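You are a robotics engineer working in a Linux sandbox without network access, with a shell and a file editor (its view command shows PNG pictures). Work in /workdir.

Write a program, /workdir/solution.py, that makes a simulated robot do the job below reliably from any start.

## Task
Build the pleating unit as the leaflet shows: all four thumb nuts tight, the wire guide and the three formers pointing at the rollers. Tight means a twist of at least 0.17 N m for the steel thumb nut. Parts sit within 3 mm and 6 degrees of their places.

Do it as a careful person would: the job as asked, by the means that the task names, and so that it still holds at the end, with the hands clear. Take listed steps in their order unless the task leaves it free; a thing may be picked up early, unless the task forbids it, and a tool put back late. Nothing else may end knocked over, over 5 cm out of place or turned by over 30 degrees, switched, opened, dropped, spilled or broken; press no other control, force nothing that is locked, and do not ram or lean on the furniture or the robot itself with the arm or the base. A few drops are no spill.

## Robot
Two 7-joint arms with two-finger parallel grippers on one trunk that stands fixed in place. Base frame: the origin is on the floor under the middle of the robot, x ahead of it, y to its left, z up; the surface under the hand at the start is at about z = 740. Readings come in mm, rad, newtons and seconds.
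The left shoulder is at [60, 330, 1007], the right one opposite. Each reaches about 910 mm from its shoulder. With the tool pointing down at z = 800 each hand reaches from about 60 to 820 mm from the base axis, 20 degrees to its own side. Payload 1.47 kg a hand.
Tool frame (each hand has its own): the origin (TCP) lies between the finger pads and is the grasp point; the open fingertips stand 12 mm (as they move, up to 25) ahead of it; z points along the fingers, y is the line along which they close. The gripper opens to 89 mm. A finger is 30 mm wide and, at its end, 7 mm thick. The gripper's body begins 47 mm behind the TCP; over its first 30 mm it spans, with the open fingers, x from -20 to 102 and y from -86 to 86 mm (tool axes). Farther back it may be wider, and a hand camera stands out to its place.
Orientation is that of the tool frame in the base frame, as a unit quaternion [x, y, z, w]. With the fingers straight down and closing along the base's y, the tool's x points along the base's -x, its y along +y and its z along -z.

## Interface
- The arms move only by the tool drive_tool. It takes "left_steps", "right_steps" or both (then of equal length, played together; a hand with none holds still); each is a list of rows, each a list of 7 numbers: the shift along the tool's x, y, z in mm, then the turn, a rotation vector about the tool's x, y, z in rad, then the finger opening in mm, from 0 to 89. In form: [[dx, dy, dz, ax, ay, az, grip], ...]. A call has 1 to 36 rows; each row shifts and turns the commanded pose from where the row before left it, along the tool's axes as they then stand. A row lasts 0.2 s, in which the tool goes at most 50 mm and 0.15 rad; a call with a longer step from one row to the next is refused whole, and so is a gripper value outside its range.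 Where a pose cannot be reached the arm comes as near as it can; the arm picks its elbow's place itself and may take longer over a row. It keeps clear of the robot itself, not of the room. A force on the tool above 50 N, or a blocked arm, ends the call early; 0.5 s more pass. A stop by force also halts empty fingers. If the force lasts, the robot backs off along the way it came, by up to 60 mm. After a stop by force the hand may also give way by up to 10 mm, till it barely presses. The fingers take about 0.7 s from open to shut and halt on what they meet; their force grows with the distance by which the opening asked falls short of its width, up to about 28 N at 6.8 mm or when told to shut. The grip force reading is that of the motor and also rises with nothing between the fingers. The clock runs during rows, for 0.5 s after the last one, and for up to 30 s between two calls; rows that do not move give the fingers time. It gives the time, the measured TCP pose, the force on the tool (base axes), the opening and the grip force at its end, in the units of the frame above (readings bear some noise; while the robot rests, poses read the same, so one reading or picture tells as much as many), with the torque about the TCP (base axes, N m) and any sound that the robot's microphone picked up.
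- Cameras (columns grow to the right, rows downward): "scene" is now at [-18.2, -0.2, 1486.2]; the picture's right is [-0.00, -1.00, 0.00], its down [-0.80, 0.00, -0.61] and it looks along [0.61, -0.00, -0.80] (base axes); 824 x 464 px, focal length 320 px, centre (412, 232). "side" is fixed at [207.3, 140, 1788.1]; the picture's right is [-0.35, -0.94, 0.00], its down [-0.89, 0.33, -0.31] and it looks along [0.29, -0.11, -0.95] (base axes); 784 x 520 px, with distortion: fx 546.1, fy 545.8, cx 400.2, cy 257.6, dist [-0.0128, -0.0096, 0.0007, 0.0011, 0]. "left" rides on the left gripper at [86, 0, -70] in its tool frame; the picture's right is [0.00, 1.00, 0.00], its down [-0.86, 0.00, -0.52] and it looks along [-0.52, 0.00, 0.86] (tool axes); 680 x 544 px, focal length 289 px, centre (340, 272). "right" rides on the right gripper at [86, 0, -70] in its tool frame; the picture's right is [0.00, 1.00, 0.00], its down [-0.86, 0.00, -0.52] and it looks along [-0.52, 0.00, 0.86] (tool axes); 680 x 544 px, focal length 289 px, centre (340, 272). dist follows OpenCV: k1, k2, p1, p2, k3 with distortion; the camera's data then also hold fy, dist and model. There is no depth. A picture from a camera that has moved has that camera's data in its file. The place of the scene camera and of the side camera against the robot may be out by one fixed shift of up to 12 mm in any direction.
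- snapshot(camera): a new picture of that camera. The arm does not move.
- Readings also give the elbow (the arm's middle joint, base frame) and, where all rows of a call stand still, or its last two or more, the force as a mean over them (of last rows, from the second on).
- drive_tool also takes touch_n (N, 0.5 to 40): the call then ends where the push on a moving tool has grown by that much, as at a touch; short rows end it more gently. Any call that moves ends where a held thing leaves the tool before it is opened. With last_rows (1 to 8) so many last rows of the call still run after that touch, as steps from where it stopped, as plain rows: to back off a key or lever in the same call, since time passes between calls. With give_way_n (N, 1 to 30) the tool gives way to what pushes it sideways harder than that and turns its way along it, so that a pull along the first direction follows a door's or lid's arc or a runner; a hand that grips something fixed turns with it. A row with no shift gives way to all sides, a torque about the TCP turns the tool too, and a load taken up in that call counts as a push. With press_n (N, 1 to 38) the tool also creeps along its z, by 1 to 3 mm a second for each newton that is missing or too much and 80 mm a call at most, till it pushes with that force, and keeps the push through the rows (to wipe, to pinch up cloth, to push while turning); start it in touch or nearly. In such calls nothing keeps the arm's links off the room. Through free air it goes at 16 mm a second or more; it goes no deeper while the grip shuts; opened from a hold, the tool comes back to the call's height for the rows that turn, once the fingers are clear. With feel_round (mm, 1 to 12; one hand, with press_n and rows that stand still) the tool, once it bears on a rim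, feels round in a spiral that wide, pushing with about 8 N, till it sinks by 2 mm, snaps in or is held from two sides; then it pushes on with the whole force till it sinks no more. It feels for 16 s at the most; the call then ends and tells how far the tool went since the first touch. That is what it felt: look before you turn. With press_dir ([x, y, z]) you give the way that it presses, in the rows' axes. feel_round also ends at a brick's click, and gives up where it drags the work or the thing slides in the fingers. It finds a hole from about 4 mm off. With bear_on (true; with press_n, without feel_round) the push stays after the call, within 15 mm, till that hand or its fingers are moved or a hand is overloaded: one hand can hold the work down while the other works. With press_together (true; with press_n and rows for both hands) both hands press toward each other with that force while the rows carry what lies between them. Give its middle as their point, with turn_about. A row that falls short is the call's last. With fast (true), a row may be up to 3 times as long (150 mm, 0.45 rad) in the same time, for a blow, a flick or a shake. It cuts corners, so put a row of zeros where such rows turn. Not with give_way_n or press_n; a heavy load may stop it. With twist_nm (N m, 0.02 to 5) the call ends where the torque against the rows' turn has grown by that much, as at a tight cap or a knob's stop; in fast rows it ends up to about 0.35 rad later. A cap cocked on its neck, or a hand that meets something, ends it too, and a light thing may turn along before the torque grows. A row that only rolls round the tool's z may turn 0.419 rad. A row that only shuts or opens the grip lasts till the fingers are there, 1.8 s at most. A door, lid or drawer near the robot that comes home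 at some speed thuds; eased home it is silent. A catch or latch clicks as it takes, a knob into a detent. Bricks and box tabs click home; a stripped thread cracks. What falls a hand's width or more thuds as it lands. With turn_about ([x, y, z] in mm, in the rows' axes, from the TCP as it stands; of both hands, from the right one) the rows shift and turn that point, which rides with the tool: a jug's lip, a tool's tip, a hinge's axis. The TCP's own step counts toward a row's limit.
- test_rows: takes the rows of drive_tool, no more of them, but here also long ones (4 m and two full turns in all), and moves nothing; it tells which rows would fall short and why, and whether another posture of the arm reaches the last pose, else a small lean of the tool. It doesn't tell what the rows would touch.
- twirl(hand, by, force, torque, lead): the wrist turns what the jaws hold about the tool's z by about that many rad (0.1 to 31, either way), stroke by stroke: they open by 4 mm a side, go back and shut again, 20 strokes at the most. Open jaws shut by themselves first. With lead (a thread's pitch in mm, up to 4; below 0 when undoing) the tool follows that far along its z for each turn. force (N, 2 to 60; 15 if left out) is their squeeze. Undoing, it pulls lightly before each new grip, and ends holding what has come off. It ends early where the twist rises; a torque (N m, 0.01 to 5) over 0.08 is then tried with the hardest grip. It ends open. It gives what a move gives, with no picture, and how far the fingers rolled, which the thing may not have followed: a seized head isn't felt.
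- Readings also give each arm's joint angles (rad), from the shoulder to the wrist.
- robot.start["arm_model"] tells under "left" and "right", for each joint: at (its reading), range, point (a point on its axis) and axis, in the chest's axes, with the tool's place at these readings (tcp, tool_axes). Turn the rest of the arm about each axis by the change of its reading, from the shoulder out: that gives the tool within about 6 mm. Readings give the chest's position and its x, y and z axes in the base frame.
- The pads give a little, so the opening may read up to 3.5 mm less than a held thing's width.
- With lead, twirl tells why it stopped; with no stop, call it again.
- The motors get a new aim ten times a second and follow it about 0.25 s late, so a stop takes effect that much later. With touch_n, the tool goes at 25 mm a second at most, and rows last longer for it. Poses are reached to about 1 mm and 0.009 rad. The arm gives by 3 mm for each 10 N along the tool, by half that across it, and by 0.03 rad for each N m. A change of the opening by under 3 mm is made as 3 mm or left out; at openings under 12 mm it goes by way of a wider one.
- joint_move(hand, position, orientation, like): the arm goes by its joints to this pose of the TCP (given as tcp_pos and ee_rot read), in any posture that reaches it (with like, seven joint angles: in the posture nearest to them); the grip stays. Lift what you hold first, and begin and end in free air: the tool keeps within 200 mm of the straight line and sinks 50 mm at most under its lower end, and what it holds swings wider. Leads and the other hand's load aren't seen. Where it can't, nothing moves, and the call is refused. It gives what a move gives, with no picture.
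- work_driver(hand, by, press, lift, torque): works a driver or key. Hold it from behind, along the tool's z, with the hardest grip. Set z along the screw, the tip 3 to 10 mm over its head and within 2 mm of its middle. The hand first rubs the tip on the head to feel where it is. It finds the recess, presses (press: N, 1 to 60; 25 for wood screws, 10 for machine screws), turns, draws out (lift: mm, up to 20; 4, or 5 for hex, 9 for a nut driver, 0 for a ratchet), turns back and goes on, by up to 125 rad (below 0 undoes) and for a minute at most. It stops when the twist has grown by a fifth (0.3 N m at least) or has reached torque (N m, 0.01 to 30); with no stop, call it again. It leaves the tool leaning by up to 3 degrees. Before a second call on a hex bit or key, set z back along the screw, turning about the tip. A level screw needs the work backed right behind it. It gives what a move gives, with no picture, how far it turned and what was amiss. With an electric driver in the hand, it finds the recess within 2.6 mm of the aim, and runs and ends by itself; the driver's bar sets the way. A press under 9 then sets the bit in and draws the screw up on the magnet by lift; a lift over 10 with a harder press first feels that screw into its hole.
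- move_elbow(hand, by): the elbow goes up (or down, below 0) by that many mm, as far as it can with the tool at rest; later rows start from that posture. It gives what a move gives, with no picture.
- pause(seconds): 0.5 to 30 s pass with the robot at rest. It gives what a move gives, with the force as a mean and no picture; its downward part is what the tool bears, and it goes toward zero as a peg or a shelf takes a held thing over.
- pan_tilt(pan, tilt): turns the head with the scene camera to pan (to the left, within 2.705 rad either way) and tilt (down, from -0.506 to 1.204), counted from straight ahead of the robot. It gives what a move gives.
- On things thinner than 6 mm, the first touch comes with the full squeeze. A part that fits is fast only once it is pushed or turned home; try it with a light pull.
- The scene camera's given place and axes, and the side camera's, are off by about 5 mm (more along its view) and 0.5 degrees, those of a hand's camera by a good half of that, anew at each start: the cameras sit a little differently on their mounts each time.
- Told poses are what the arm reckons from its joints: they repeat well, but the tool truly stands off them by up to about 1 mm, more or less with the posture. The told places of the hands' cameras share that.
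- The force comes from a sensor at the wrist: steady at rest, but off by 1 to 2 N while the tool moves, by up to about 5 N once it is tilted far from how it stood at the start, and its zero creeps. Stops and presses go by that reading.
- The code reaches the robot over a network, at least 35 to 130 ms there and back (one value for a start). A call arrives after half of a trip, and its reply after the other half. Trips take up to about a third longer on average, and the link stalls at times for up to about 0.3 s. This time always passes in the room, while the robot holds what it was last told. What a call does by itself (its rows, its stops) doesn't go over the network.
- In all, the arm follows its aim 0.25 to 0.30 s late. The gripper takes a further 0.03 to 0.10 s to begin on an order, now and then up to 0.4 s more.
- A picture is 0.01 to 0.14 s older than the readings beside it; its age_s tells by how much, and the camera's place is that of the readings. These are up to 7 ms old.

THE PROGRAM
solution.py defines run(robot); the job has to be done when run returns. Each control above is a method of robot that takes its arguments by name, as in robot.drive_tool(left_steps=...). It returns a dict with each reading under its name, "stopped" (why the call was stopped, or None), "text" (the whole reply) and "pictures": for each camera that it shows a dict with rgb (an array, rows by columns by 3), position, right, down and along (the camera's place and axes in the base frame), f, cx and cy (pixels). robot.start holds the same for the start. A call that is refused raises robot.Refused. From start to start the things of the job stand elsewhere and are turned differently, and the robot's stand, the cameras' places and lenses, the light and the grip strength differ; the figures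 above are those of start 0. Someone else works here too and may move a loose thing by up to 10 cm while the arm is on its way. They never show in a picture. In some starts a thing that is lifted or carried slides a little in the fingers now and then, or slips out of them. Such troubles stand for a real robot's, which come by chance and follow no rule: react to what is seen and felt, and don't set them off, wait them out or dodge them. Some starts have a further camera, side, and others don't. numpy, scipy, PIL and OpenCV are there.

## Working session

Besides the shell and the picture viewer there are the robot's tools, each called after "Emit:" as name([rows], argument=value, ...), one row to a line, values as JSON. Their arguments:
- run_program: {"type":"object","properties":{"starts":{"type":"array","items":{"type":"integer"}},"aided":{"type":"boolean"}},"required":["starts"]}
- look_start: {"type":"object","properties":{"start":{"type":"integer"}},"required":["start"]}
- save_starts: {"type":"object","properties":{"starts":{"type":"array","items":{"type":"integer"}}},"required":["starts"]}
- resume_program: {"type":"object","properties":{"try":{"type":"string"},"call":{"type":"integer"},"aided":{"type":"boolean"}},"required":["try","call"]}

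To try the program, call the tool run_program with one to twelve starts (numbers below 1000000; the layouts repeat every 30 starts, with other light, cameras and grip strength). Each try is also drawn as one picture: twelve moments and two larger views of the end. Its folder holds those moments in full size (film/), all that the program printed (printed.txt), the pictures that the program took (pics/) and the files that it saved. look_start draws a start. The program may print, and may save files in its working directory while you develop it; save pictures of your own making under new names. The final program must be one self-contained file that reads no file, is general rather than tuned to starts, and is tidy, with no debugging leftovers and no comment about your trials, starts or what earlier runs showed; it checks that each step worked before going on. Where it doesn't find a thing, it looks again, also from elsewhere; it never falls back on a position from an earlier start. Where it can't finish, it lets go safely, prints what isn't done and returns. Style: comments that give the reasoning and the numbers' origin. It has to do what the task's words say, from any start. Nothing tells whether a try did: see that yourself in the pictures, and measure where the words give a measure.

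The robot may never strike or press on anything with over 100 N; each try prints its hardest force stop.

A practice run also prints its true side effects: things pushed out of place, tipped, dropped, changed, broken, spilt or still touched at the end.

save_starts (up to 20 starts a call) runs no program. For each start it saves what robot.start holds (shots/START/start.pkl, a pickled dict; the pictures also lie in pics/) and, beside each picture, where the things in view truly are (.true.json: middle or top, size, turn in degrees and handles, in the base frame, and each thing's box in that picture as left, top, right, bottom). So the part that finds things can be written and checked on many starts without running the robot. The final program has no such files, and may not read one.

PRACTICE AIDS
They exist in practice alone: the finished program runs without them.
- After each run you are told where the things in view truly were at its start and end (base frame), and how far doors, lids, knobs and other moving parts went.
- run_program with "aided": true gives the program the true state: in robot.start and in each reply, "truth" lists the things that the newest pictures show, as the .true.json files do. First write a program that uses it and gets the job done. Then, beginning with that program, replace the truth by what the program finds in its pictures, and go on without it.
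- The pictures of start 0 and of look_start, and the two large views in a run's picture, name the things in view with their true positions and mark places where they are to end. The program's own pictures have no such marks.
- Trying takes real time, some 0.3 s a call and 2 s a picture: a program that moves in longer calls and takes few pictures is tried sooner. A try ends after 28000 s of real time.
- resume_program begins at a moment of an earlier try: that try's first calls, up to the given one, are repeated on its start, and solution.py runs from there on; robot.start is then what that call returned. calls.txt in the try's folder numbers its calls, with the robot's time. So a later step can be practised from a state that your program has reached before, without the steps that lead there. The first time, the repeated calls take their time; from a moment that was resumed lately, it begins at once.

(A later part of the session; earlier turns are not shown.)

```bash
cd /workdir && ls && ls runs && wc -l src/*.py && cat dev/build.py && cat dev/hook.py
```

```text
dev
pics
runs
shots
solution.py
src
start0
tmp
003_start21
004_start21
005_start21
006_start21
007_start0
007_start1
007_start10
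007_start11
007_start2
007_start3
007_start4
007_start5
007_start6
007_start7
007_start8
007_start9
008_start3
009_start3
010_start3
011_start0
011_start1
   90 src/a_head.py
  239 src/b_shapes.py
  279 src/c_view.py
  254 src/d_world.py
  178 src/e_hand.py
  286 src/f_plan.py
  387 src/g_job.py
 1713 total
import glob,sys
src=''.join(open(f).read() for f in sorted(glob.glob('/workdir/src/*.py')))
if 'final' in sys.argv:
    src=''.join(l for l in src.splitlines(True) if not l.rstrip().endswith('#D'))
else:
    src+=open('/workdir/dev/hook.py').read()
    for a in sys.argv[1:]: src+='\n'+a+'\n'
compile(src,'solution.py','exec'); open('/workdir/solution.py','w').write(src); print(len(src.splitlines()),'lines')

# ======== development only
import pickle, traceback, time as _time
np.set_printoptions(suppress=True, precision=2, linewidth=220)
STOP_AFTER_SURVEY = False
_LOG = None
_REC = None
def dbg(*a):
    a = [round(float(x), 2) if isinstance(x, (float, np.floating)) else x for x in a]
    print(f"[{_REC.n} t={_REC.t:.0f}]" if _REC else "", *a, file=_LOG, flush=True)
def dbg_world(job):
    dbg("plate", job.world.plate[:2, 3], "leaflet", job.world.leaflet[:2, 3], "rack", None if job.world.rack is None else job.world.rack[:2, 3], "n", len(job.world.loose))
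def dbg_view(job, hand, view): pass
def dbg_fit(view, items):
    if _REC is None or _REC.replay: return
    im = np.clip(cv2.resize(view.rgb, None, fx=2, fy=2, interpolation=cv2.INTER_CUBIC) * 1.2, 0, 255).astype(np.uint8)
    for shape, T in items:
        at, _ = view.edge_points(shape, T)
        for u in (view.project(apply(T, at)) + .5) * 2 - .5: cv2.circle(im, tuple(np.round(u).astype(int).tolist()), 1, (255, 0, 255), -1)
    cv2.imwrite(f"fit{_REC.n:03d}.jpg", im[:, :, ::-1])
def dbg_plan(p):
    t = p.part.T @ p.G
    dbg("PLAN", p.part.kind.name, p.part.T[:3, 3].round(), "turns", p.part.kind.turns(p.part.T), "q", p.part.quality, p.hand.side, "w", p.grip.width, "open", p.opening, "lean", np.degrees(np.arccos(min(1, -t[2, 2]))), "G", p.grip.G[:3, 3], "cost", p.cost, "->", p.seat.name if p.seat else p.goal[:3, 3].round(), "drop", p.drop)
DEV_OFFSET = np.zeros(3)
SKIP_TWIRL = False
DEV_DROP = 0.0
_RNG = None
def dev_drop(job, plan):
    global _RNG
    if _RNG is None: _RNG = np.random.default_rng(int(job.world.loose[0].T[0, 3] // 5))
    if _RNG.random() >= DEV_DROP or not plan.seat or plan.part.kind.family == "roller": return
    hand = plan.hand
    goal = at_height(hand.plate @ plan.goal, TRAVEL + 5); share = _RNG.uniform(0.1, 1.0)
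    route = hand.route([between(hand.aim, goal, share)])
    if not job.clear_way(hand, route): return
    for h in job.hands:
        if h is not hand: job.park(h)
    hand.follow(route[:-2] or route); hand.held = None; hand.grip = 50.0
    hand.follow(route[-2:], rest=3)
    dbg("DEVDROP", hand.tool[:3, 3], [(t["centre"], t["yaw"], t["tilt"]) for t in hand.state.get("truth") or [] if plan.part.kind.name.split()[0] in t["name"]])
    raise Slipped("dev drop")
def dbg_hold(hand, kind, T):
    key = kind.name.split()
    c = [t for t in hand.state.get("truth") or [] if key[0] in t["name"] and key[-1] in t["name"]]
    if not c: return ()
    at = T[:3, 3] if kind.family != "former" else apply(T, (0, 19, kind.shape.corners(np.eye(4))[:, 2].max() / 2))
    t = min(c, key=lambda t: np.linalg.norm(t["centre"] - at))
    return "| est-true", at - t["centre"], "yaw", t["yaw"], "tilt", t["tilt"]
class Recorder:
    replay = False
    def __init__(s, r):
        s.r = r; s.start = r.start; s.Refused = r.Refused; s.n = 0; s.t = 0; s.f = open("rec.pkl", "wb")
        pickle.dump({k: v for k, v in r.start.items() if k != "pictures"}, s.f)
    def __getattr__(s, name):
        def call(**k):
            s.n += 1
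            try: out = getattr(s.r, name)(**k)
            except s.Refused as e:
                dbg("REFUSED", name, str(e)[:300]); pickle.dump((name, k, str(e)), s.f); raise
            s.t = out.get("time", s.t)
            rec = dict(out); rec["pictures"] = {c: {**p, "rgb": None} for c, p in out.get("pictures", {}).items()}
            pickle.dump((name, k, rec), s.f); s.f.flush()
            if out.get("stopped") and "as much as was asked" not in out["stopped"]: dbg("STOP", name, out["stopped"][:260])
            return out
        return call
_run = run
def run(robot):
    global _LOG, _REC
    _LOG = open("log.txt", "w"); _REC = Recorder(robot); t0 = _time.process_time()
    try: _run(_REC)
    except Exception:
        dbg(traceback.format_exc()); print("EXC", traceback.format_exc()[-300:])
    dbg("cpu", _time.process_time() - t0)
```

```bash
cd /workdir && cat src/a_head.py src/b_shapes.py
```

```text
"""Builds the pleating unit as its leaflet shows.

Order: gold saddles, bare roller, black saddles, red roller, blue saddles, four
thumb nuts, then the three formers and the wire guide.

All seeing is done with the hand cameras, by laying models of the parts over the
pictures: colour gives a first guess, edges the exact pose. Units: mm, rad, N, s.
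Poses are 4 x 4 matrices. Sizes of parts were measured in hand-camera pictures.
"""
import re
from dataclasses import dataclass, field
from itertools import islice

import cv2
import numpy as np
from scipy.optimize import least_squares
from scipy.spatial.transform import Rotation

TABLE = 740.0                # height of the table, from the task's description
SIDES = {"left": 1, "right": -1}
X, Y, Z = np.eye(3)


# ---------------------------------------------------------------- poses

def pose(at=(0, 0, 0), turn=(0, 0, 0)):
    """A pose from a place and a rotation vector."""
    T = np.eye(4)
    T[:3, :3] = cv2.Rodrigues(np.asarray(turn, float))[0]
    T[:3, 3] = at
    return T


def pose_of_axes(at, x, y, z):
    T = np.eye(4)
    T[:3] = np.column_stack([x, y, z, at])
    return T


def inv(T):
    out = np.eye(4)
    out[:3, :3] = T[:3, :3].T
    out[:3, 3] = -T[:3, 3] @ T[:3, :3]
    return out


def apply(T, points):
    return np.asarray(points, float) @ T[:3, :3].T + T[:3, 3]


def shifted(T, by):
    """The pose moved along the base axes."""
    out = T.copy()
    out[:3, 3] += by
    return out


def at_height(T, z):
    return shifted(T, (z - T[2, 3]) * Z)


def rotvec(T):
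    return Rotation.from_matrix(T[:3, :3]).as_rotvec()


def heading(v):
    return np.arctan2(v[1], v[0])


def wrap(turn):
    return (turn + np.pi) % (2 * np.pi) - np.pi


def unit(v):
    return v / (np.linalg.norm(v, axis=-1, keepdims=True) + 1e-12)


def distance(A, B):
    return np.linalg.norm(A[:3, 3] - B[:3, 3])


def angle(A, B):
    return np.arccos(np.clip((np.sum(A[:3, :3] * B[:3, :3]) - 1) / 2, -1, 1))


def downward(at, yaw):
    """Fingers straight down; at yaw 0 the camera is on the robot's side of the hand."""
    return pose(at, yaw * Z) @ np.diag([-1.0, 1, -1, 1])


# ---------------------------------------------------------------- shapes

BARE, RED, ORANGE, AMBER, GREEN, BLUE, PURPLE, BLACK, SLATE, STEEL, UNSEEN = range(1, 12)


def rectangle(x0, x1, y0, y1):
    return np.array([[x0, y0], [x1, y0], [x1, y1], [x0, y1]], float)


def circle(radius, x=0.0, y=0.0, sides=32):
    a = np.arange(sides) * 2 * np.pi / sides
    return np.column_stack([x + radius * np.cos(a), y + radius * np.sin(a)])


@dataclass
class Solid:
    corners: np.ndarray
    planes: np.ndarray       # rows (n, d); inside is where n . p < d
    box: tuple               # pose and half sizes of a box round it
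    paint: int


class Shape:
    """Convex prisms for outline and collisions, and points along the edges a camera can see."""

    def __init__(self, step=3.0):
        self.step = step
        self.solids, self.holes = [], []
        self.edges = np.zeros((0, 4, 3))   # point, direction, normals of the two faces

    def line(self, a, b, normal, other=None):
        a, b = np.asarray(a, float), np.asarray(b, float)
        count = max(1, round(np.linalg.norm(b - a) / self.step))
        rows = np.empty((count, 4, 3))
        rows[:, 0] = a + (np.arange(count)[:, None] + 0.5) / count * (b - a)
        rows[:, 1:] = unit(b - a), normal, normal if other is None else other
        self.edges = np.concatenate([self.edges, rows])

    def trace(self, points, normal, closed=True):
        """A line drawn on a face."""
        for i in range(0 if closed else 1, len(points)):
            self.line(points[i - 1], points[i], normal)

    def hole(self, outline, z, normal):
        ring = np.column_stack([outline, np.full(len(outline), z)])
        self.holes.append((ring, normal))
        self.trace(ring, normal)

    def prism(self, outline, z0, z1, paint, T=np.eye(4), rims=(True, True)):
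        """Outline (anticlockwise) drawn out from z0 to z1, then placed by T."""
        n = len(outline)
        rings = [apply(T, np.column_stack([outline, np.full(n, z)])) for z in (z0, z1)]
        up = T[:3, 2]
        walls = unit(np.cross(rings[0] - np.roll(rings[0], 1, 0), up))
        for i in range(n):
            self.line(rings[0][i], rings[1][i], walls[i], walls[(i + 1) % n])
            for ring, cap, drawn in zip(rings, (-up, up), rims):
                if drawn:
                    self.line(ring[i - 1], ring[i], walls[i], cap)
        normals = np.vstack([walls, -up, up])
        reach = (normals * np.vstack([rings[0], rings[0][0], rings[1][0]])).sum(1)
        low, high = np.r_[outline.min(0), z0], np.r_[outline.max(0), z1]
        self.solids.append(Solid(np.vstack(rings), np.column_stack([normals, reach]),
                                 (T @ pose((low + high) / 2), (high - low) / 2), paint))
        return self

    def boxes(self, T):
        return [(T @ s.box[0], s.box[1]) for s in self.solids]

    def corners(self, T):
        return apply(T, np.vstack([s.corners for s in self.solids]))


PLATE_TOP = 13.3             # over the table; the plate's frame is on the table under its middle
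PLATE_HALF = (77.2, 129.65)
STUD_X, STUD_Y, STUD_TOP = (9.5, 61.5), 112.0, 101.0
PEG_X, PEG_TOP = -50.5, 28.0
NIP_X = sum(STUD_X) / 2      # the rollers lie midway between the studs


def plate_shape():
    shape = Shape(step=5.0)
    w, l = PLATE_HALF
    shape.prism(rectangle(-w, w, -l, l), 2.3, PLATE_TOP, SLATE)
    for x in STUD_X:
        for y in (-STUD_Y, STUD_Y):
            shape.prism(circle(3.9, x, y, 24), PLATE_TOP, STUD_TOP - 0.5, STEEL, rims=(False, False))
    for y in (-66, -22, 22, 66):
        outline = rectangle(PEG_X - 5, PEG_X + 5, y - 5, y + 5)
        shape.prism(outline, PLATE_TOP, PEG_TOP - 1, STEEL, rims=(False, False))
    return shape


def saddle_shape(height, paint, notches):
    """Long side along y, origin in the middle; notches: +1 on top, -1 underneath."""
    shape = Shape(step=2.0).prism(rectangle(-8, 8, -36, 36), -height / 2, height / 2, paint)
    for side in (-1, 1):
        for y in (-26, 26):
            shape.hole(circle(4.5, 0, y, 20), side * height / 2, side * Z)
    for side in notches:
        z = side * height / 2
        at = shape.edges[:, 0]
        shape.edges = shape.edges[(abs(at[:, 1]) > 5.5) | (abs(at[:, 2] - z) > 0.1)]
        a = np.linspace(0, np.pi, 9)
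        for s in (-1, 1):
            shape.line((-8, s * 5.3, z), (8, s * 5.3, z), side * Z)
            arc = np.column_stack([np.full(9, s * 8), 5.3 * np.cos(a), z - side * 5.3 * np.sin(a)])
            shape.trace(arc, s * X, closed=False)
    return shape


def nut_shape():
    shape = Shape().prism(circle(12), -7, 7, STEEL)
    for side in (-1, 1):
        shape.hole(circle(4.15, sides=20), side * 7, side * Z)
    return shape


def roller_shape(paint):
    """Axis along x: journals, shoulders and the body."""
    shape, along_x = Shape(step=4.0), pose(turn=np.pi / 2 * Y)
    shape.prism(circle(16), -84.2, 84.2, paint, along_x)
    for radius, a, b in ((8, 84.2, 103), (5, 103, 124)):
        shape.prism(circle(radius), a, b, STEEL, along_x, rims=(False, True))
        shape.prism(circle(radius), -b, -a, STEEL, along_x, rims=(True, False))
    return shape


def former_shape(height, paint, tube=False):
    """A block on a square socket, origin under its middle; blade or tube on top, toward +y."""
    shape = Shape(step=2.0).prism(rectangle(-12, 12, -12, 12), 0, height, paint)
    shape.hole(rectangle(-5.3, 5.3, -5.3, 5.3), 0, -Z)
    if tube:
        return shape.prism(circle(2.5, sides=16), -11, 50, STEEL, pose((0, 0, height + 2.5), -np.pi / 2 * X))
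    blade = np.array([[-11, -10], [11, -10], [11, 20], [2, 50], [-11, 50]], float)
    return shape.prism(blade, height, height + 1.2, STEEL, rims=(False, True))


def resting(shape, up):
    """The pose on a floor at z = 0 in which the shape's own direction `up` points upward."""
    up = unit(np.asarray(up, float))
    axis = unit(np.cross(up, Z)) if abs(up[2]) < 0.999 else Y
    T = pose(turn=axis * np.arccos(up[2]))
    return shifted(T, -shape.corners(T)[:, 2].min() * Z)


@dataclass(eq=False)
class Kind:
    name: str
    family: str
    count: int
    shape: Shape
    ups: list                # own directions that can point up at rest, each with the regrips that right it
    twins: list = field(default_factory=lambda: [np.eye(4)])   # turns that leave it looking the same

    def __post_init__(self):
        self.paint = self.shape.solids[0].paint
        self.rests = [resting(self.shape, up) for up, _ in self.ups]
        self.all_ups = [(twin[:3, :3] @ unit(up), turns) for up, turns in self.ups for twin in self.twins]

    def turns(self, T):
        """How many regrips a part at this pose is from upright; a half more if it leans on something."""
        up, turns = max(self.all_ups, key=lambda u: T[2, :3] @ u[0])
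        if self.family == "roller":
            up, turns = unit(T[2, :3] * (0, 1, 1)), 0
        elif self.family == "nut" and abs(T[2, 2]) < 0.7:
            up, turns = unit(T[2, :3] * (1, 1, 0)), 1
        return turns + 0.5 * (T[2, :3] @ up < 0.995)


def former(name, height, paint, tube=False):
    on_its_nose = np.array([0, -height, 38])
    ups = [(Z, 0), (Y, 1), (on_its_nose, 1), (X, 2), (-X, 2), (-Z, 2)]
    return Kind(name, "former", 1, former_shape(height, paint, tube), ups)


HALF_TURNS = [np.eye(4)] + [pose(turn=np.pi * axis) for axis in (Z, X, Y)]
SADDLE_UPS = [(Z, 0), (X, 1), (Y, 1), (-Z, 2)]
GOLD_SADDLE = Kind("gold saddle", "saddle", 2, saddle_shape(22, AMBER, (1,)), SADDLE_UPS, HALF_TURNS[:2])
BLACK_SADDLE = Kind("black saddle", "saddle", 2, saddle_shape(32, BLACK, (1, -1)), SADDLE_UPS[:3], HALF_TURNS)
BLUE_SADDLE = Kind("blue saddle", "saddle", 2, saddle_shape(16, BLUE, (-1,)), SADDLE_UPS, HALF_TURNS[:2])
BARE_ROLLER = Kind("bare roller", "roller", 1, roller_shape(STEEL), [(Z, 0)], HALF_TURNS[:2])
RED_ROLLER = Kind("red roller", "roller", 1, roller_shape(RED), [(Z, 0)], HALF_TURNS[:2])
NUT = Kind("thumb nut", "nut", 4, nut_shape(), [(Z, 0), (X, 1)], HALF_TURNS[::2])
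PURPLE_FORMER = former("purple former", 28, PURPLE)
GREEN_FORMER = former("green former", 31, GREEN)
YELLOW_FORMER = former("yellow former", 34, AMBER)
WIRE_GUIDE = former("orange wire guide", 36.2, ORANGE, tube=True)
# Steel parts come last: they are looked for in what the coloured ones leave unexplained.
KINDS = [RED_ROLLER, GOLD_SADDLE, BLUE_SADDLE, WIRE_GUIDE, YELLOW_FORMER, GREEN_FORMER,
         PURPLE_FORMER, BLACK_SADDLE, BARE_ROLLER, NUT]
PLATE = plate_shape()

CAMERA_AT = np.array([86.0, 0, -70])     # in the tool frame, from the task's description


def tip_reach(opening):
    """How far the fingertips stand ahead of the TCP; found by touching the table."""
    return float(np.interp(opening, [0, 16, 24, 32, 50, 72, 89], [24.3, 25.1, 25.1, 24.7, 22.8, 18, 12.3]))


def box(low, high):
    low, high = np.minimum(low, high), np.maximum(low, high)
    return pose((low + high) / 2), (high - low) / 2


def finger_boxes(opening):
    """Each finger in the tool frame: thin tip, thicker pad, and the linkage behind it."""
    tip, y = tip_reach(opening), opening / 2
    return [b for s in (-1, 1) for b in (
        box((-15, s * y, tip - 14), (15, s * (y + 7), tip)),
        box((-16, s * y, tip - 52), (16, s * (y + 15), tip - 14)),
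        box((-16, s * 8, -47), (16, s * (0.68 * y + 56), tip - 48)))]


# The rest of the hand: the body's first 30 mm and the camera as the task gives them, then
# the wider motor housing and wrist as they look in the scene camera.
BODY_BOXES = [box((-20, -60, -77), (20, 60, -47)), box((20, -20, -110), (103, 20, -47)),
              box((-40, -60, -110), (40, 60, -77)), box((-62, -50, -290), (50, 50, -110))]


def clearance(boxes, others):
    """Least gap between two sets of boxes (separating axes); below 0 they overlap."""
    if not others:
        return np.inf
    (A, a), (B, b) = ([np.array(column) for column in zip(*group)] for group in (boxes, others))
    between = B[None, :, :3, 3] - A[:, None, :3, 3]
    near = np.linalg.norm(between, axis=2) < np.linalg.norm(a, axis=1)[:, None] + np.linalg.norm(b, axis=1) + 30
    i, j = np.nonzero(near)
    if not len(i):
        return 30.0
    u, v = A[i, :3, :3].transpose(0, 2, 1), B[j, :3, :3].transpose(0, 2, 1)
    axes = unit(np.concatenate([u, v, np.cross(u[:, :, None], v[:, None]).reshape(-1, 9, 3)], 1))
    gap = (abs(axes @ between[i, j][:, :, None]) - abs(axes @ A[i, :3, :3]) @ a[i][:, :, None]
           - abs(axes @ B[j, :3, :3]) @ b[j][:, :, None])[:, :, 0]
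    gap[np.linalg.norm(axes, axis=2) < 0.5] = -np.inf     # parallel edges give no axis
    return min(30.0, gap.max(1).min())
```

```bash
cd /workdir && cat src/g_job.py
```

```text
# ---------------------------------------------------------------- the job

THREAD_PITCH = 1.25          # M8
THREAD_LENGTH = 8.5          # a nut slides down its stud till this far over its seat
TIGHT = 0.17                 # N m, from the task
TWIST = 0.26                 # asked of the wrist, which reads to about 0.04; the pads slip at about 0.3


class Job:
    def __init__(self, robot):
        self.robot = robot
        state = {k: v for k, v in robot.start.items() if k != "pictures"}
        self.hands = [Hand(robot, side, state) for side in SIDES]
        self.world = self.planner = None

    # ---- getting about

    def park(self, hand):
        """Out of the other hand's way, on its own side."""
        if not hand.parked:
            home = downward((360, 440 * hand.sign, TABLE + 270), hand.sign * np.pi / 2)
            if self.world is not None:
                self.travel(hand, home, alone=True)
            if self.world is None or abs(hand.read("joint angles")[6] - hand.last_joint(home)) > 0.6:
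                hand.straighten_up(home)
            hand.parked = True

    def clear_way(self, hand, poses):
        obstacles = self.world.obstacles()
        for T in poses[::2]:
            boxes = hand_boxes(T, hand.grip if hand.held is None else hand.read("opening"))
            if hand.held is not None:
                boxes += hand.held.kind.shape.boxes(T @ hand.hold)
            if hand.spare_reach(T) < 1 or clearance(boxes, obstacles) < 3:
                return False
        return True

    def travel(self, hand, goal, alone=False, rest=1):
        """From one pose in the air to another: straight, or by way of places nearer the shoulder."""
        for other in self.hands:
            if other is not hand and not alone:
                self.park(other)

        def inward(T, up):
            out = (T[:3, 3] - hand.shoulder) * (1, 1, 0)
            near = shifted(T, -unit(out) * max(0, np.linalg.norm(out) - 560))
            return at_height(near, max(T[2, 3], TRAVEL + up))

        start = hand.aim
        high = [at_height(T, max(T[2, 3], TRAVEL)) for T in (start, goal)]
        ways = [[], high[:1], high[1:], high, [high[0], inward(start, 0), inward(goal, 0), high[1]],
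                [inward(start, 20), inward(goal, 20)], [inward(start, 90), inward(goal, 90)]]
        for way in ways:
            if self.world is None or self.clear_way(hand, hand.route(way + [goal])):
                break
        hand.go(*way, goal, rest=rest)

    def look(self, hand):
        view = hand.snap()
        self.world.read(view)
        dbg_view(self, hand, view)  #D
        return view

    def lookouts(self):
        """Places to look from, in the order tried. Each view covers about 700 x 400 mm."""
        for x, yaw, rows in ((580, 0.5, (66, 290)), (580, 1.5, (150, 400)), (580, 0.5, (490,)),
                             (420, 1.0, (100, 380)), (660, 0.25, (120, 400)), (420, 0.5, (-30, 200))):
            for hand in self.hands:
                for y in rows:
                    yield hand, downward((x, hand.sign * y, TABLE + 270), hand.sign * yaw * np.pi)

    # ---- finding things

    def survey(self):
        """Finds the plate, calibrates both cameras on it, and lists the parts."""
        for hand in self.hands:
            self.park(hand)
        views, plate = {hand: [] for hand in self.hands}, None
        for count, (hand, T) in enumerate(self.lookouts(), 1):
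            self.travel(hand, T)
            views[hand].append(hand.snap())
            plate = find_plate(sum(views.values(), [])) if count >= 4 else None
            if plate is not None:
                break
        else:
            raise Trouble("the base plate was not found")
        for hand in reversed(self.hands):
            hand.tint = np.median([v.tint for v in views[hand]], 0)
            inward = unit((hand.shoulder - plate[:3, 3]) * (1, 1, 0))
            for yaw, height in ((0.5, 175), (0.85, 200), (1.15, 170), (1.5, 190)):
                T = downward(plate[:3, 3] + 70 * inward + height * Z, hand.sign * yaw * np.pi)
                self.travel(hand, T @ pose((-35, 0, 0)), rest=2)
                views[hand].append(hand.snap())
            hand.mount, hand.plate, miss = calibrate(views[hand], plate)
            dbg("calibrated", hand.side, hand.mount[:3, 3], rotvec(hand.mount) * 1e3, hand.plate[:2, 3], rotvec(hand.plate)[2] * 1e3, miss)  #D
            if miss > 0.5:
                raise Trouble(f"the {hand.side} camera's pictures of the plate don't agree")
            for view in views[hand]:
                view.set_mount(hand.mount)
        plate = between(self.hands[0].plate, self.hands[1].plate, 0.5)
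        views = sorted(sum(views.values(), []), key=lambda v: -v.eye[2])
        self.world = World(plate, find_leaflet(views, plate))
        for view in views:
            self.world.read(view)
        self.planner = Planner(self.world, self.hands)
        dbg_world(self)  #D

    def find(self, kind):
        """Looks round till a loose part of the kind is known."""
        for hand, T in self.lookouts():
            if self.world.of_kind(kind):
                break
            self.world.dropped.add(kind)
            hand.grip = WIDE
            self.travel(hand, T)
            self.look(hand)
        return self.world.of_kind(kind)

    # ---- taking up and setting down

    def see_again(self, plan):
        """Finds the part afresh from just over it. False if it doesn't lie as the plan has it."""
        hand, kind, planned = plan.hand, plan.part.kind, plan.part.T
        hand.grip = WIDE
        self.travel(hand, backed_off(planned @ plan.G))
        self.world.loose.remove(plan.part)
        view = self.look(hand)
        for part in self.world.of_kind(kind):
            T = nearest_twin(kind, part.T, planned)
            dbg("   again", T[:3, 3] - planned[:3, 3], angle(T, planned), part.quality, part.propped, part.view is view)  #D
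            if part.view is view and distance(T, planned) < 15 and angle(T, planned) < 0.2:
                plan.part, part.T = part, T
                return self.planner.can_pick(plan)
        return False

    def close_on(self, plan, part):
        """Takes the part, from a pose just short of it, and lifts it clear."""
        hand, tool = plan.hand, part.T @ plan.G
        # Someone may move things meanwhile, so the last stretch is made by touch.
        if hand.follow(hand.line(tool, 5), touch_n=7) and distance(hand.tool, tool) > 2.5:
            self.planner.failed.append((hand, tool))
            raise Trouble(f"the fingers met something on their way to the {part.kind.name}")
        # The pads centre the part and square it; along them it stays where it lay.
        hand.hold = inv(plan.G)
        hand.hold[[0, 2], 3] = (inv(hand.tool) @ part.T)[[0, 2], 3]
        opening = hand.grip
        hand.set_grip(0)
        dbg("gripped", part.kind.name, hand.read("opening"), plan.grip.width, (inv(tool) @ hand.tool)[:3, 3], hand.read("wrist_force"))  #D
        closed = -4.5 < hand.read("opening") - plan.grip.width < (2 if plan.grip.square else 6)
        if not closed or plan.grip.square and not self.see_hold(hand, hand.snap(), part.kind, part.propped):
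            self.planner.failed.append((hand, tool))
            hand.set_grip(opening)
            raise Trouble(f"the fingers did not close properly on the {part.kind.name}")
        hand.held = part

    def pick(self, plan):
        hand, tool = plan.hand, plan.part.T @ plan.G
        hand.grip = plan.opening
        hand.follow(hand.line(backed_off(tool), 20), rest=2)
        hand.go(tool @ pose((0, 0, -55)))
        self.close_on(plan, plan.part)
        self.world.loose.remove(plan.part)
        hand.go(shifted(hand.aim, 20 * Z), shifted(backed_off(tool), 5 * Z), rest=0)
        dev_drop(self, plan)  #D

    def see_hold(self, hand, view, kind, slipped):
        """Measures how the part sits between the pads, where it can slide and swivel. False if it isn't seen."""
        pads = pose((0, 0, tip_reach(view.opening) - 6))
        slides = [(x, 0, 0) for x in (0, -2, 2)]
        if slipped:
            swivels = (0, -0.03, 0.03, -0.07, 0.07) if kind.family == "roller" else (0, -0.1, 0.1, -0.2, 0.2)
            slides = [(x, z, a) for x in (0, -2.5, 2.5, -5, 5) for z in (0, 3, 6, -3) for a in swivels]
        guesses = [(view.tool @ pads @ pose((x, 0, z), a * Y) @ inv(pads) @ hand.hold, 0.04 * bool(z or a))
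                   for x, z, a in slides]
        T, quality = view.best_fit(kind.shape, guesses, (1, 0.3, 0.5, 0.002, 0.012, 0.002), view.tool)
        hold = inv(view.tool) @ T
        dbg("hold", hold[:3, 3] - hand.hold[:3, 3], rotvec(hold @ inv(hand.hold)) * 1e3, quality, *dbg_hold(hand, kind, T))  #D
        dbg_fit(view, [(kind.shape, T)])  #D
        if quality > 0.5:
            hand.hold = hold
        return quality > 0.5

    def let_go(self, hand, spare):
        hand.held = None
        hand.set_grip(hand.read("opening") + spare)

    def put_down(self, hand, tool):
        """Lowers the held part by touch till the tool is at that pose, and leaves it there."""
        self.travel(hand, backed_off(tool), rest=0)
        hand.go(shifted(tool, 30 * Z))
        if not hand.creep(-23 * Z, 5):
            hand.creep(-10 * Z, 4, step=1.5)
        self.let_go(hand, 12)
        self.withdraw(hand)

    def withdraw(self, hand):
        """Backs the empty hand off along its fingers, and looks at what it left."""
        hand.follow(hand.line(backed_off(hand.aim), 25))
        hand.set_grip(WIDE)
        return self.look(hand)

    # ---- fitting

    def see_plate(self, hand, view):
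        """The plate's pose as this picture has it. Against that, the camera's own errors mostly cancel."""
        hiders = [(p.kind.shape, p.T) for p in self.world.fitted]
        if hand.held:
            hiders.append((hand.held.kind.shape, view.tool @ hand.hold))
        plate, support = view.fit(PLATE, hand.plate, (1, 1, 0, 0, 0, 0.004), spans=(4, 2, 1.5), hiders=hiders)
        dbg("plate", plate[:2, 3] - hand.plate[:2, 3], (rotvec(plate) - rotvec(hand.plate))[2] * 1e3, support)  #D
        return plate if support > 0.4 else hand.plate

    def line_up(self, plan):
        """Brings the held part 4 mm over its studs or peg. Gives the pose that it is to end in."""
        hand, seat = plan.hand, plan.seat
        over = shifted(hand.plate @ plan.seated @ inv(hand.hold), (seat.entry + 12) * Z)
        if distance(hand.aim, at_height(over, hand.aim[2, 3])) < 8:
            hand.go(at_height(hand.aim, over[2, 3]), over, rest=2)
        else:
            self.travel(hand, over, rest=2)
        view = hand.snap()
        if not self.see_hold(hand, view, seat.kind, slipped=True):
            raise Trouble(f"the {seat.name} is not to be seen between the fingers")
        target = self.see_plate(hand, view) @ plan.seated
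        goal = shifted(target @ inv(hand.hold), (seat.entry + 4) * Z)
        if angle(inv(plan.G), hand.hold) > 0.25 or not hand.reaches(goal):
            raise Trouble(f"the {seat.name} has swivelled too far in the fingers")
        goal = shifted(goal, DEV_OFFSET)  #D
        hand.settle(goal, hand.hold[:3, 3])
        dbg("settled", apply(hand.tool, hand.hold[:3, 3]) - target[:3, 3], rotvec(hand.tool @ inv(goal)) * 1e3)  #D
        return target

    def lower(self, plan, target, feel):
        """Lowers the lined-up part onto its studs or peg. False if it is caught on the way."""
        hand, seat, family = plan.hand, plan.seat, plan.seat.kind.family

        def height():
            return (hand.tool @ hand.hold)[2, 3] - target[2, 3]

        def down_to(level, force, step):
            hand.creep((level - height()) * Z, force, step)
            dbg("   down to", level, "height", height(), hand.read("wrist_force"), hand.read("torque"))  #D

        down_to(seat.entry - 6, 5, 1)
        if height() > seat.entry - 3.5 and feel and family != "roller":
            hand.press(8, feel_round=3)
            dbg("   felt", height(), hand.state["text"][-300:])  #D
        if height() > seat.entry - 3.5:
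            return False
        if family == "nut":
            down_to(THREAD_LENGTH - 1.5, 4, 1)
            return True
        if height() > plan.drop + 9:
            down_to(plan.drop + 7, 10, 5)
        down_to(plan.drop or -2, 6, 1)
        if family == "former" and 1.5 < height() < seat.entry - 3.5:      # a socket may sit tight on its peg
            hand.press(25)
            dbg("   pressed", height(), hand.read("wrist_force"))  #D
        return height() < plan.drop + (5 if family == "saddle" else 2)

    def tighten(self, plan, height):
        """Turns a nut, which is that far over its seat, till it is tight. One call makes three turns."""
        hand, tool = plan.hand, plan.hand.plate @ plan.goal
        if SKIP_TWIRL: return True  #D
        for _ in range(6):
            # The tool creeps over the strokes, so it is set on the stud's axis anew for each call.
            over = shifted(tool, max(height, 0.5) * Z)
            hand.grip = plan.grip.width + 12
            hand.follow(hand.route([shifted(over, 8 * Z)]))
            hand.follow(hand.line(over, 4), touch_n=7)
            hand.settle(over, (0, 0, 0))
            stopped = hand.call("twirl", hand=hand.side, by=31, lead=THREAD_PITCH, torque=TWIST)
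            hand.aim, hand.grip = hand.tool, hand.read("opening")
            dbg("twirl", hand.tool[:3, 3] - tool[:3, 3], hand.state["fingers rolled"], hand.state["strokes"], *dbg_hold(hand, NUT, hand.plate @ plan.seated))  #D
            height -= hand.state["fingers rolled"] * THREAD_PITCH / (2 * np.pi)
            slipped = re.search(r"at about ([\d.]+) N m", stopped or "")
            if "torque asked for" in (stopped or "") or slipped and float(slipped[1]) > TIGHT + 0.04:
                return True
        return False

    def see_seat(self, plan):
        """Looks at the seat from above. Gives the part's pose and how high it rides, or None if it isn't there."""
        hand, shape = plan.hand, plan.seat.kind.shape
        hand.follow(hand.line(at_height(hand.aim, max(hand.aim[2, 3], TRAVEL)), 25))
        hand.grip = WIDE
        self.travel(hand, at_height(hand.plate @ plan.goal, TRAVEL + 10), rest=3)
        view = hand.snap()
        plate = self.see_plate(hand, view)
        target = plate @ plan.seated
        hiders = [(PLATE, plate)] + [(p.kind.shape, plate @ inv(self.world.plate) @ p.T) for p in self.world.fitted]
        guesses = [(shifted(target, up * Z), 0.03 * bool(up)) for up in np.arange(0, plan.seat.entry + 3, 3)]
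        T, quality = view.best_fit(shape, guesses, (0.5, 0.5, 2, 0.02, 0.02, 0.02), target, hiders)
        rise = (shape.corners(T) - shape.corners(target))[:, 2].max()
        dbg("seat", plan.seat.name, T[:3, 3] - target[:3, 3], rise, quality, *dbg_hold(hand, plan.seat.kind, T))  #D
        dbg_fit(view, [(shape, T)])  #D
        if SKIP_TWIRL and plan.seat.kind is NUT: rise -= 8.5  #D
        return (T, rise) if quality > 0.5 else None

    def insert(self, plan):
        """Brings the held part into its seat and sees that it is there."""
        hand, seat, tight = plan.hand, plan.seat, False
        for attempt in range(5):
            try:
                if hand.held:
                    if not self.lower(plan, self.line_up(plan), feel=attempt > 0):
                        continue
                    self.let_go(hand, 8)
                    tight = seat.kind is NUT and self.tighten(plan, THREAD_LENGTH)
            except Slipped:
                dbg("SLIPPED", hand.tool[:3, 3])  #D
                if distance(at_height(hand.tool, TABLE), at_height(hand.plate @ plan.goal, TABLE)) > 25:
                    raise        # else it may have fallen right onto its studs
            seen = self.see_seat(plan)
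            if seen is None:
                raise Trouble(f"the {seat.name} is not in its place")
            T, rise = seen
            if rise < 2.8 and (tight or seat.kind is not NUT):
                self.world.fitted.append(Part(seat.kind, self.world.plate @ plan.seated))
                return
            if seat.kind is NUT:
                tight = self.tighten(plan, rise)
            else:                # it is caught on something: lift it off and set it in again
                hand.grip = plan.grip.width + 9
                hand.follow(hand.line(shifted(T @ plan.G, max(30, plan.drop) * Z), 20), rest=4)
                self.close_on(plan, Part(seat.kind, shifted(T, plan.drop * Z * (rise < plan.drop)), True))
        raise Trouble(f"the {seat.name} does not go into its place")

    def recover(self, plan):
        """After trouble: puts a held part back where it was taken from, and frees the hand."""
        hand = plan.hand
        self.world.dropped.add(plan.part.kind)
        try:
            if hand.held:
                hand.follow(hand.line(at_height(hand.aim, max(TRAVEL, hand.aim[2, 3])), 15))
                self.put_down(hand, plan.part.T @ plan.G)
                return
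        except Slipped:
            pass
        self.withdraw(hand)

    def work(self, seats):
        """One move toward filling one of the seats. Gives the plan if it did."""
        kind = seats[0].kind
        parts = self.find(kind)
        if not parts:
            raise Trouble(f"no {kind.name} is to be seen")
        plan = self.planner.direct(parts, seats) or self.planner.relay(parts, seats)
        if plan is None:
            raise Trouble(f"there is no way to grip the {kind.name}")
        dbg_plan(plan)  #D
        try:
            if self.see_again(plan):
                self.pick(plan)
                if plan.seat:
                    self.insert(plan)
                    return plan
                self.put_down(plan.hand, plan.goal)
        except Trouble as trouble:
            dbg("TROUBLE", trouble)  #D
            self.recover(plan)
        return None

    def build(self):
        self.survey()
        if STOP_AFTER_SURVEY: return  #D
        for seats in build_order():
            done = []
            for _ in range(12 * len(seats)):
                plan = self.work(seats)
                if plan:
                    seats.remove(plan.seat)
                    done.append(plan)
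                if not seats:
                    break
            else:
                raise Trouble(f"the {seats[0].name} could not be fitted")
            # Tightening one nut can ease its neighbour, so all but the last are gone over again.
            for plan in done[:-1] if done[0].seat.kind is NUT else ():
                self.travel(plan.hand, at_height(plan.hand.plate @ plan.goal, TRAVEL))
                self.tighten(plan, 0)
                plan.hand.go(at_height(plan.hand.aim, TRAVEL))
        for hand in self.hands:
            self.park(hand)


def run(robot):
    Job(robot).build()
```

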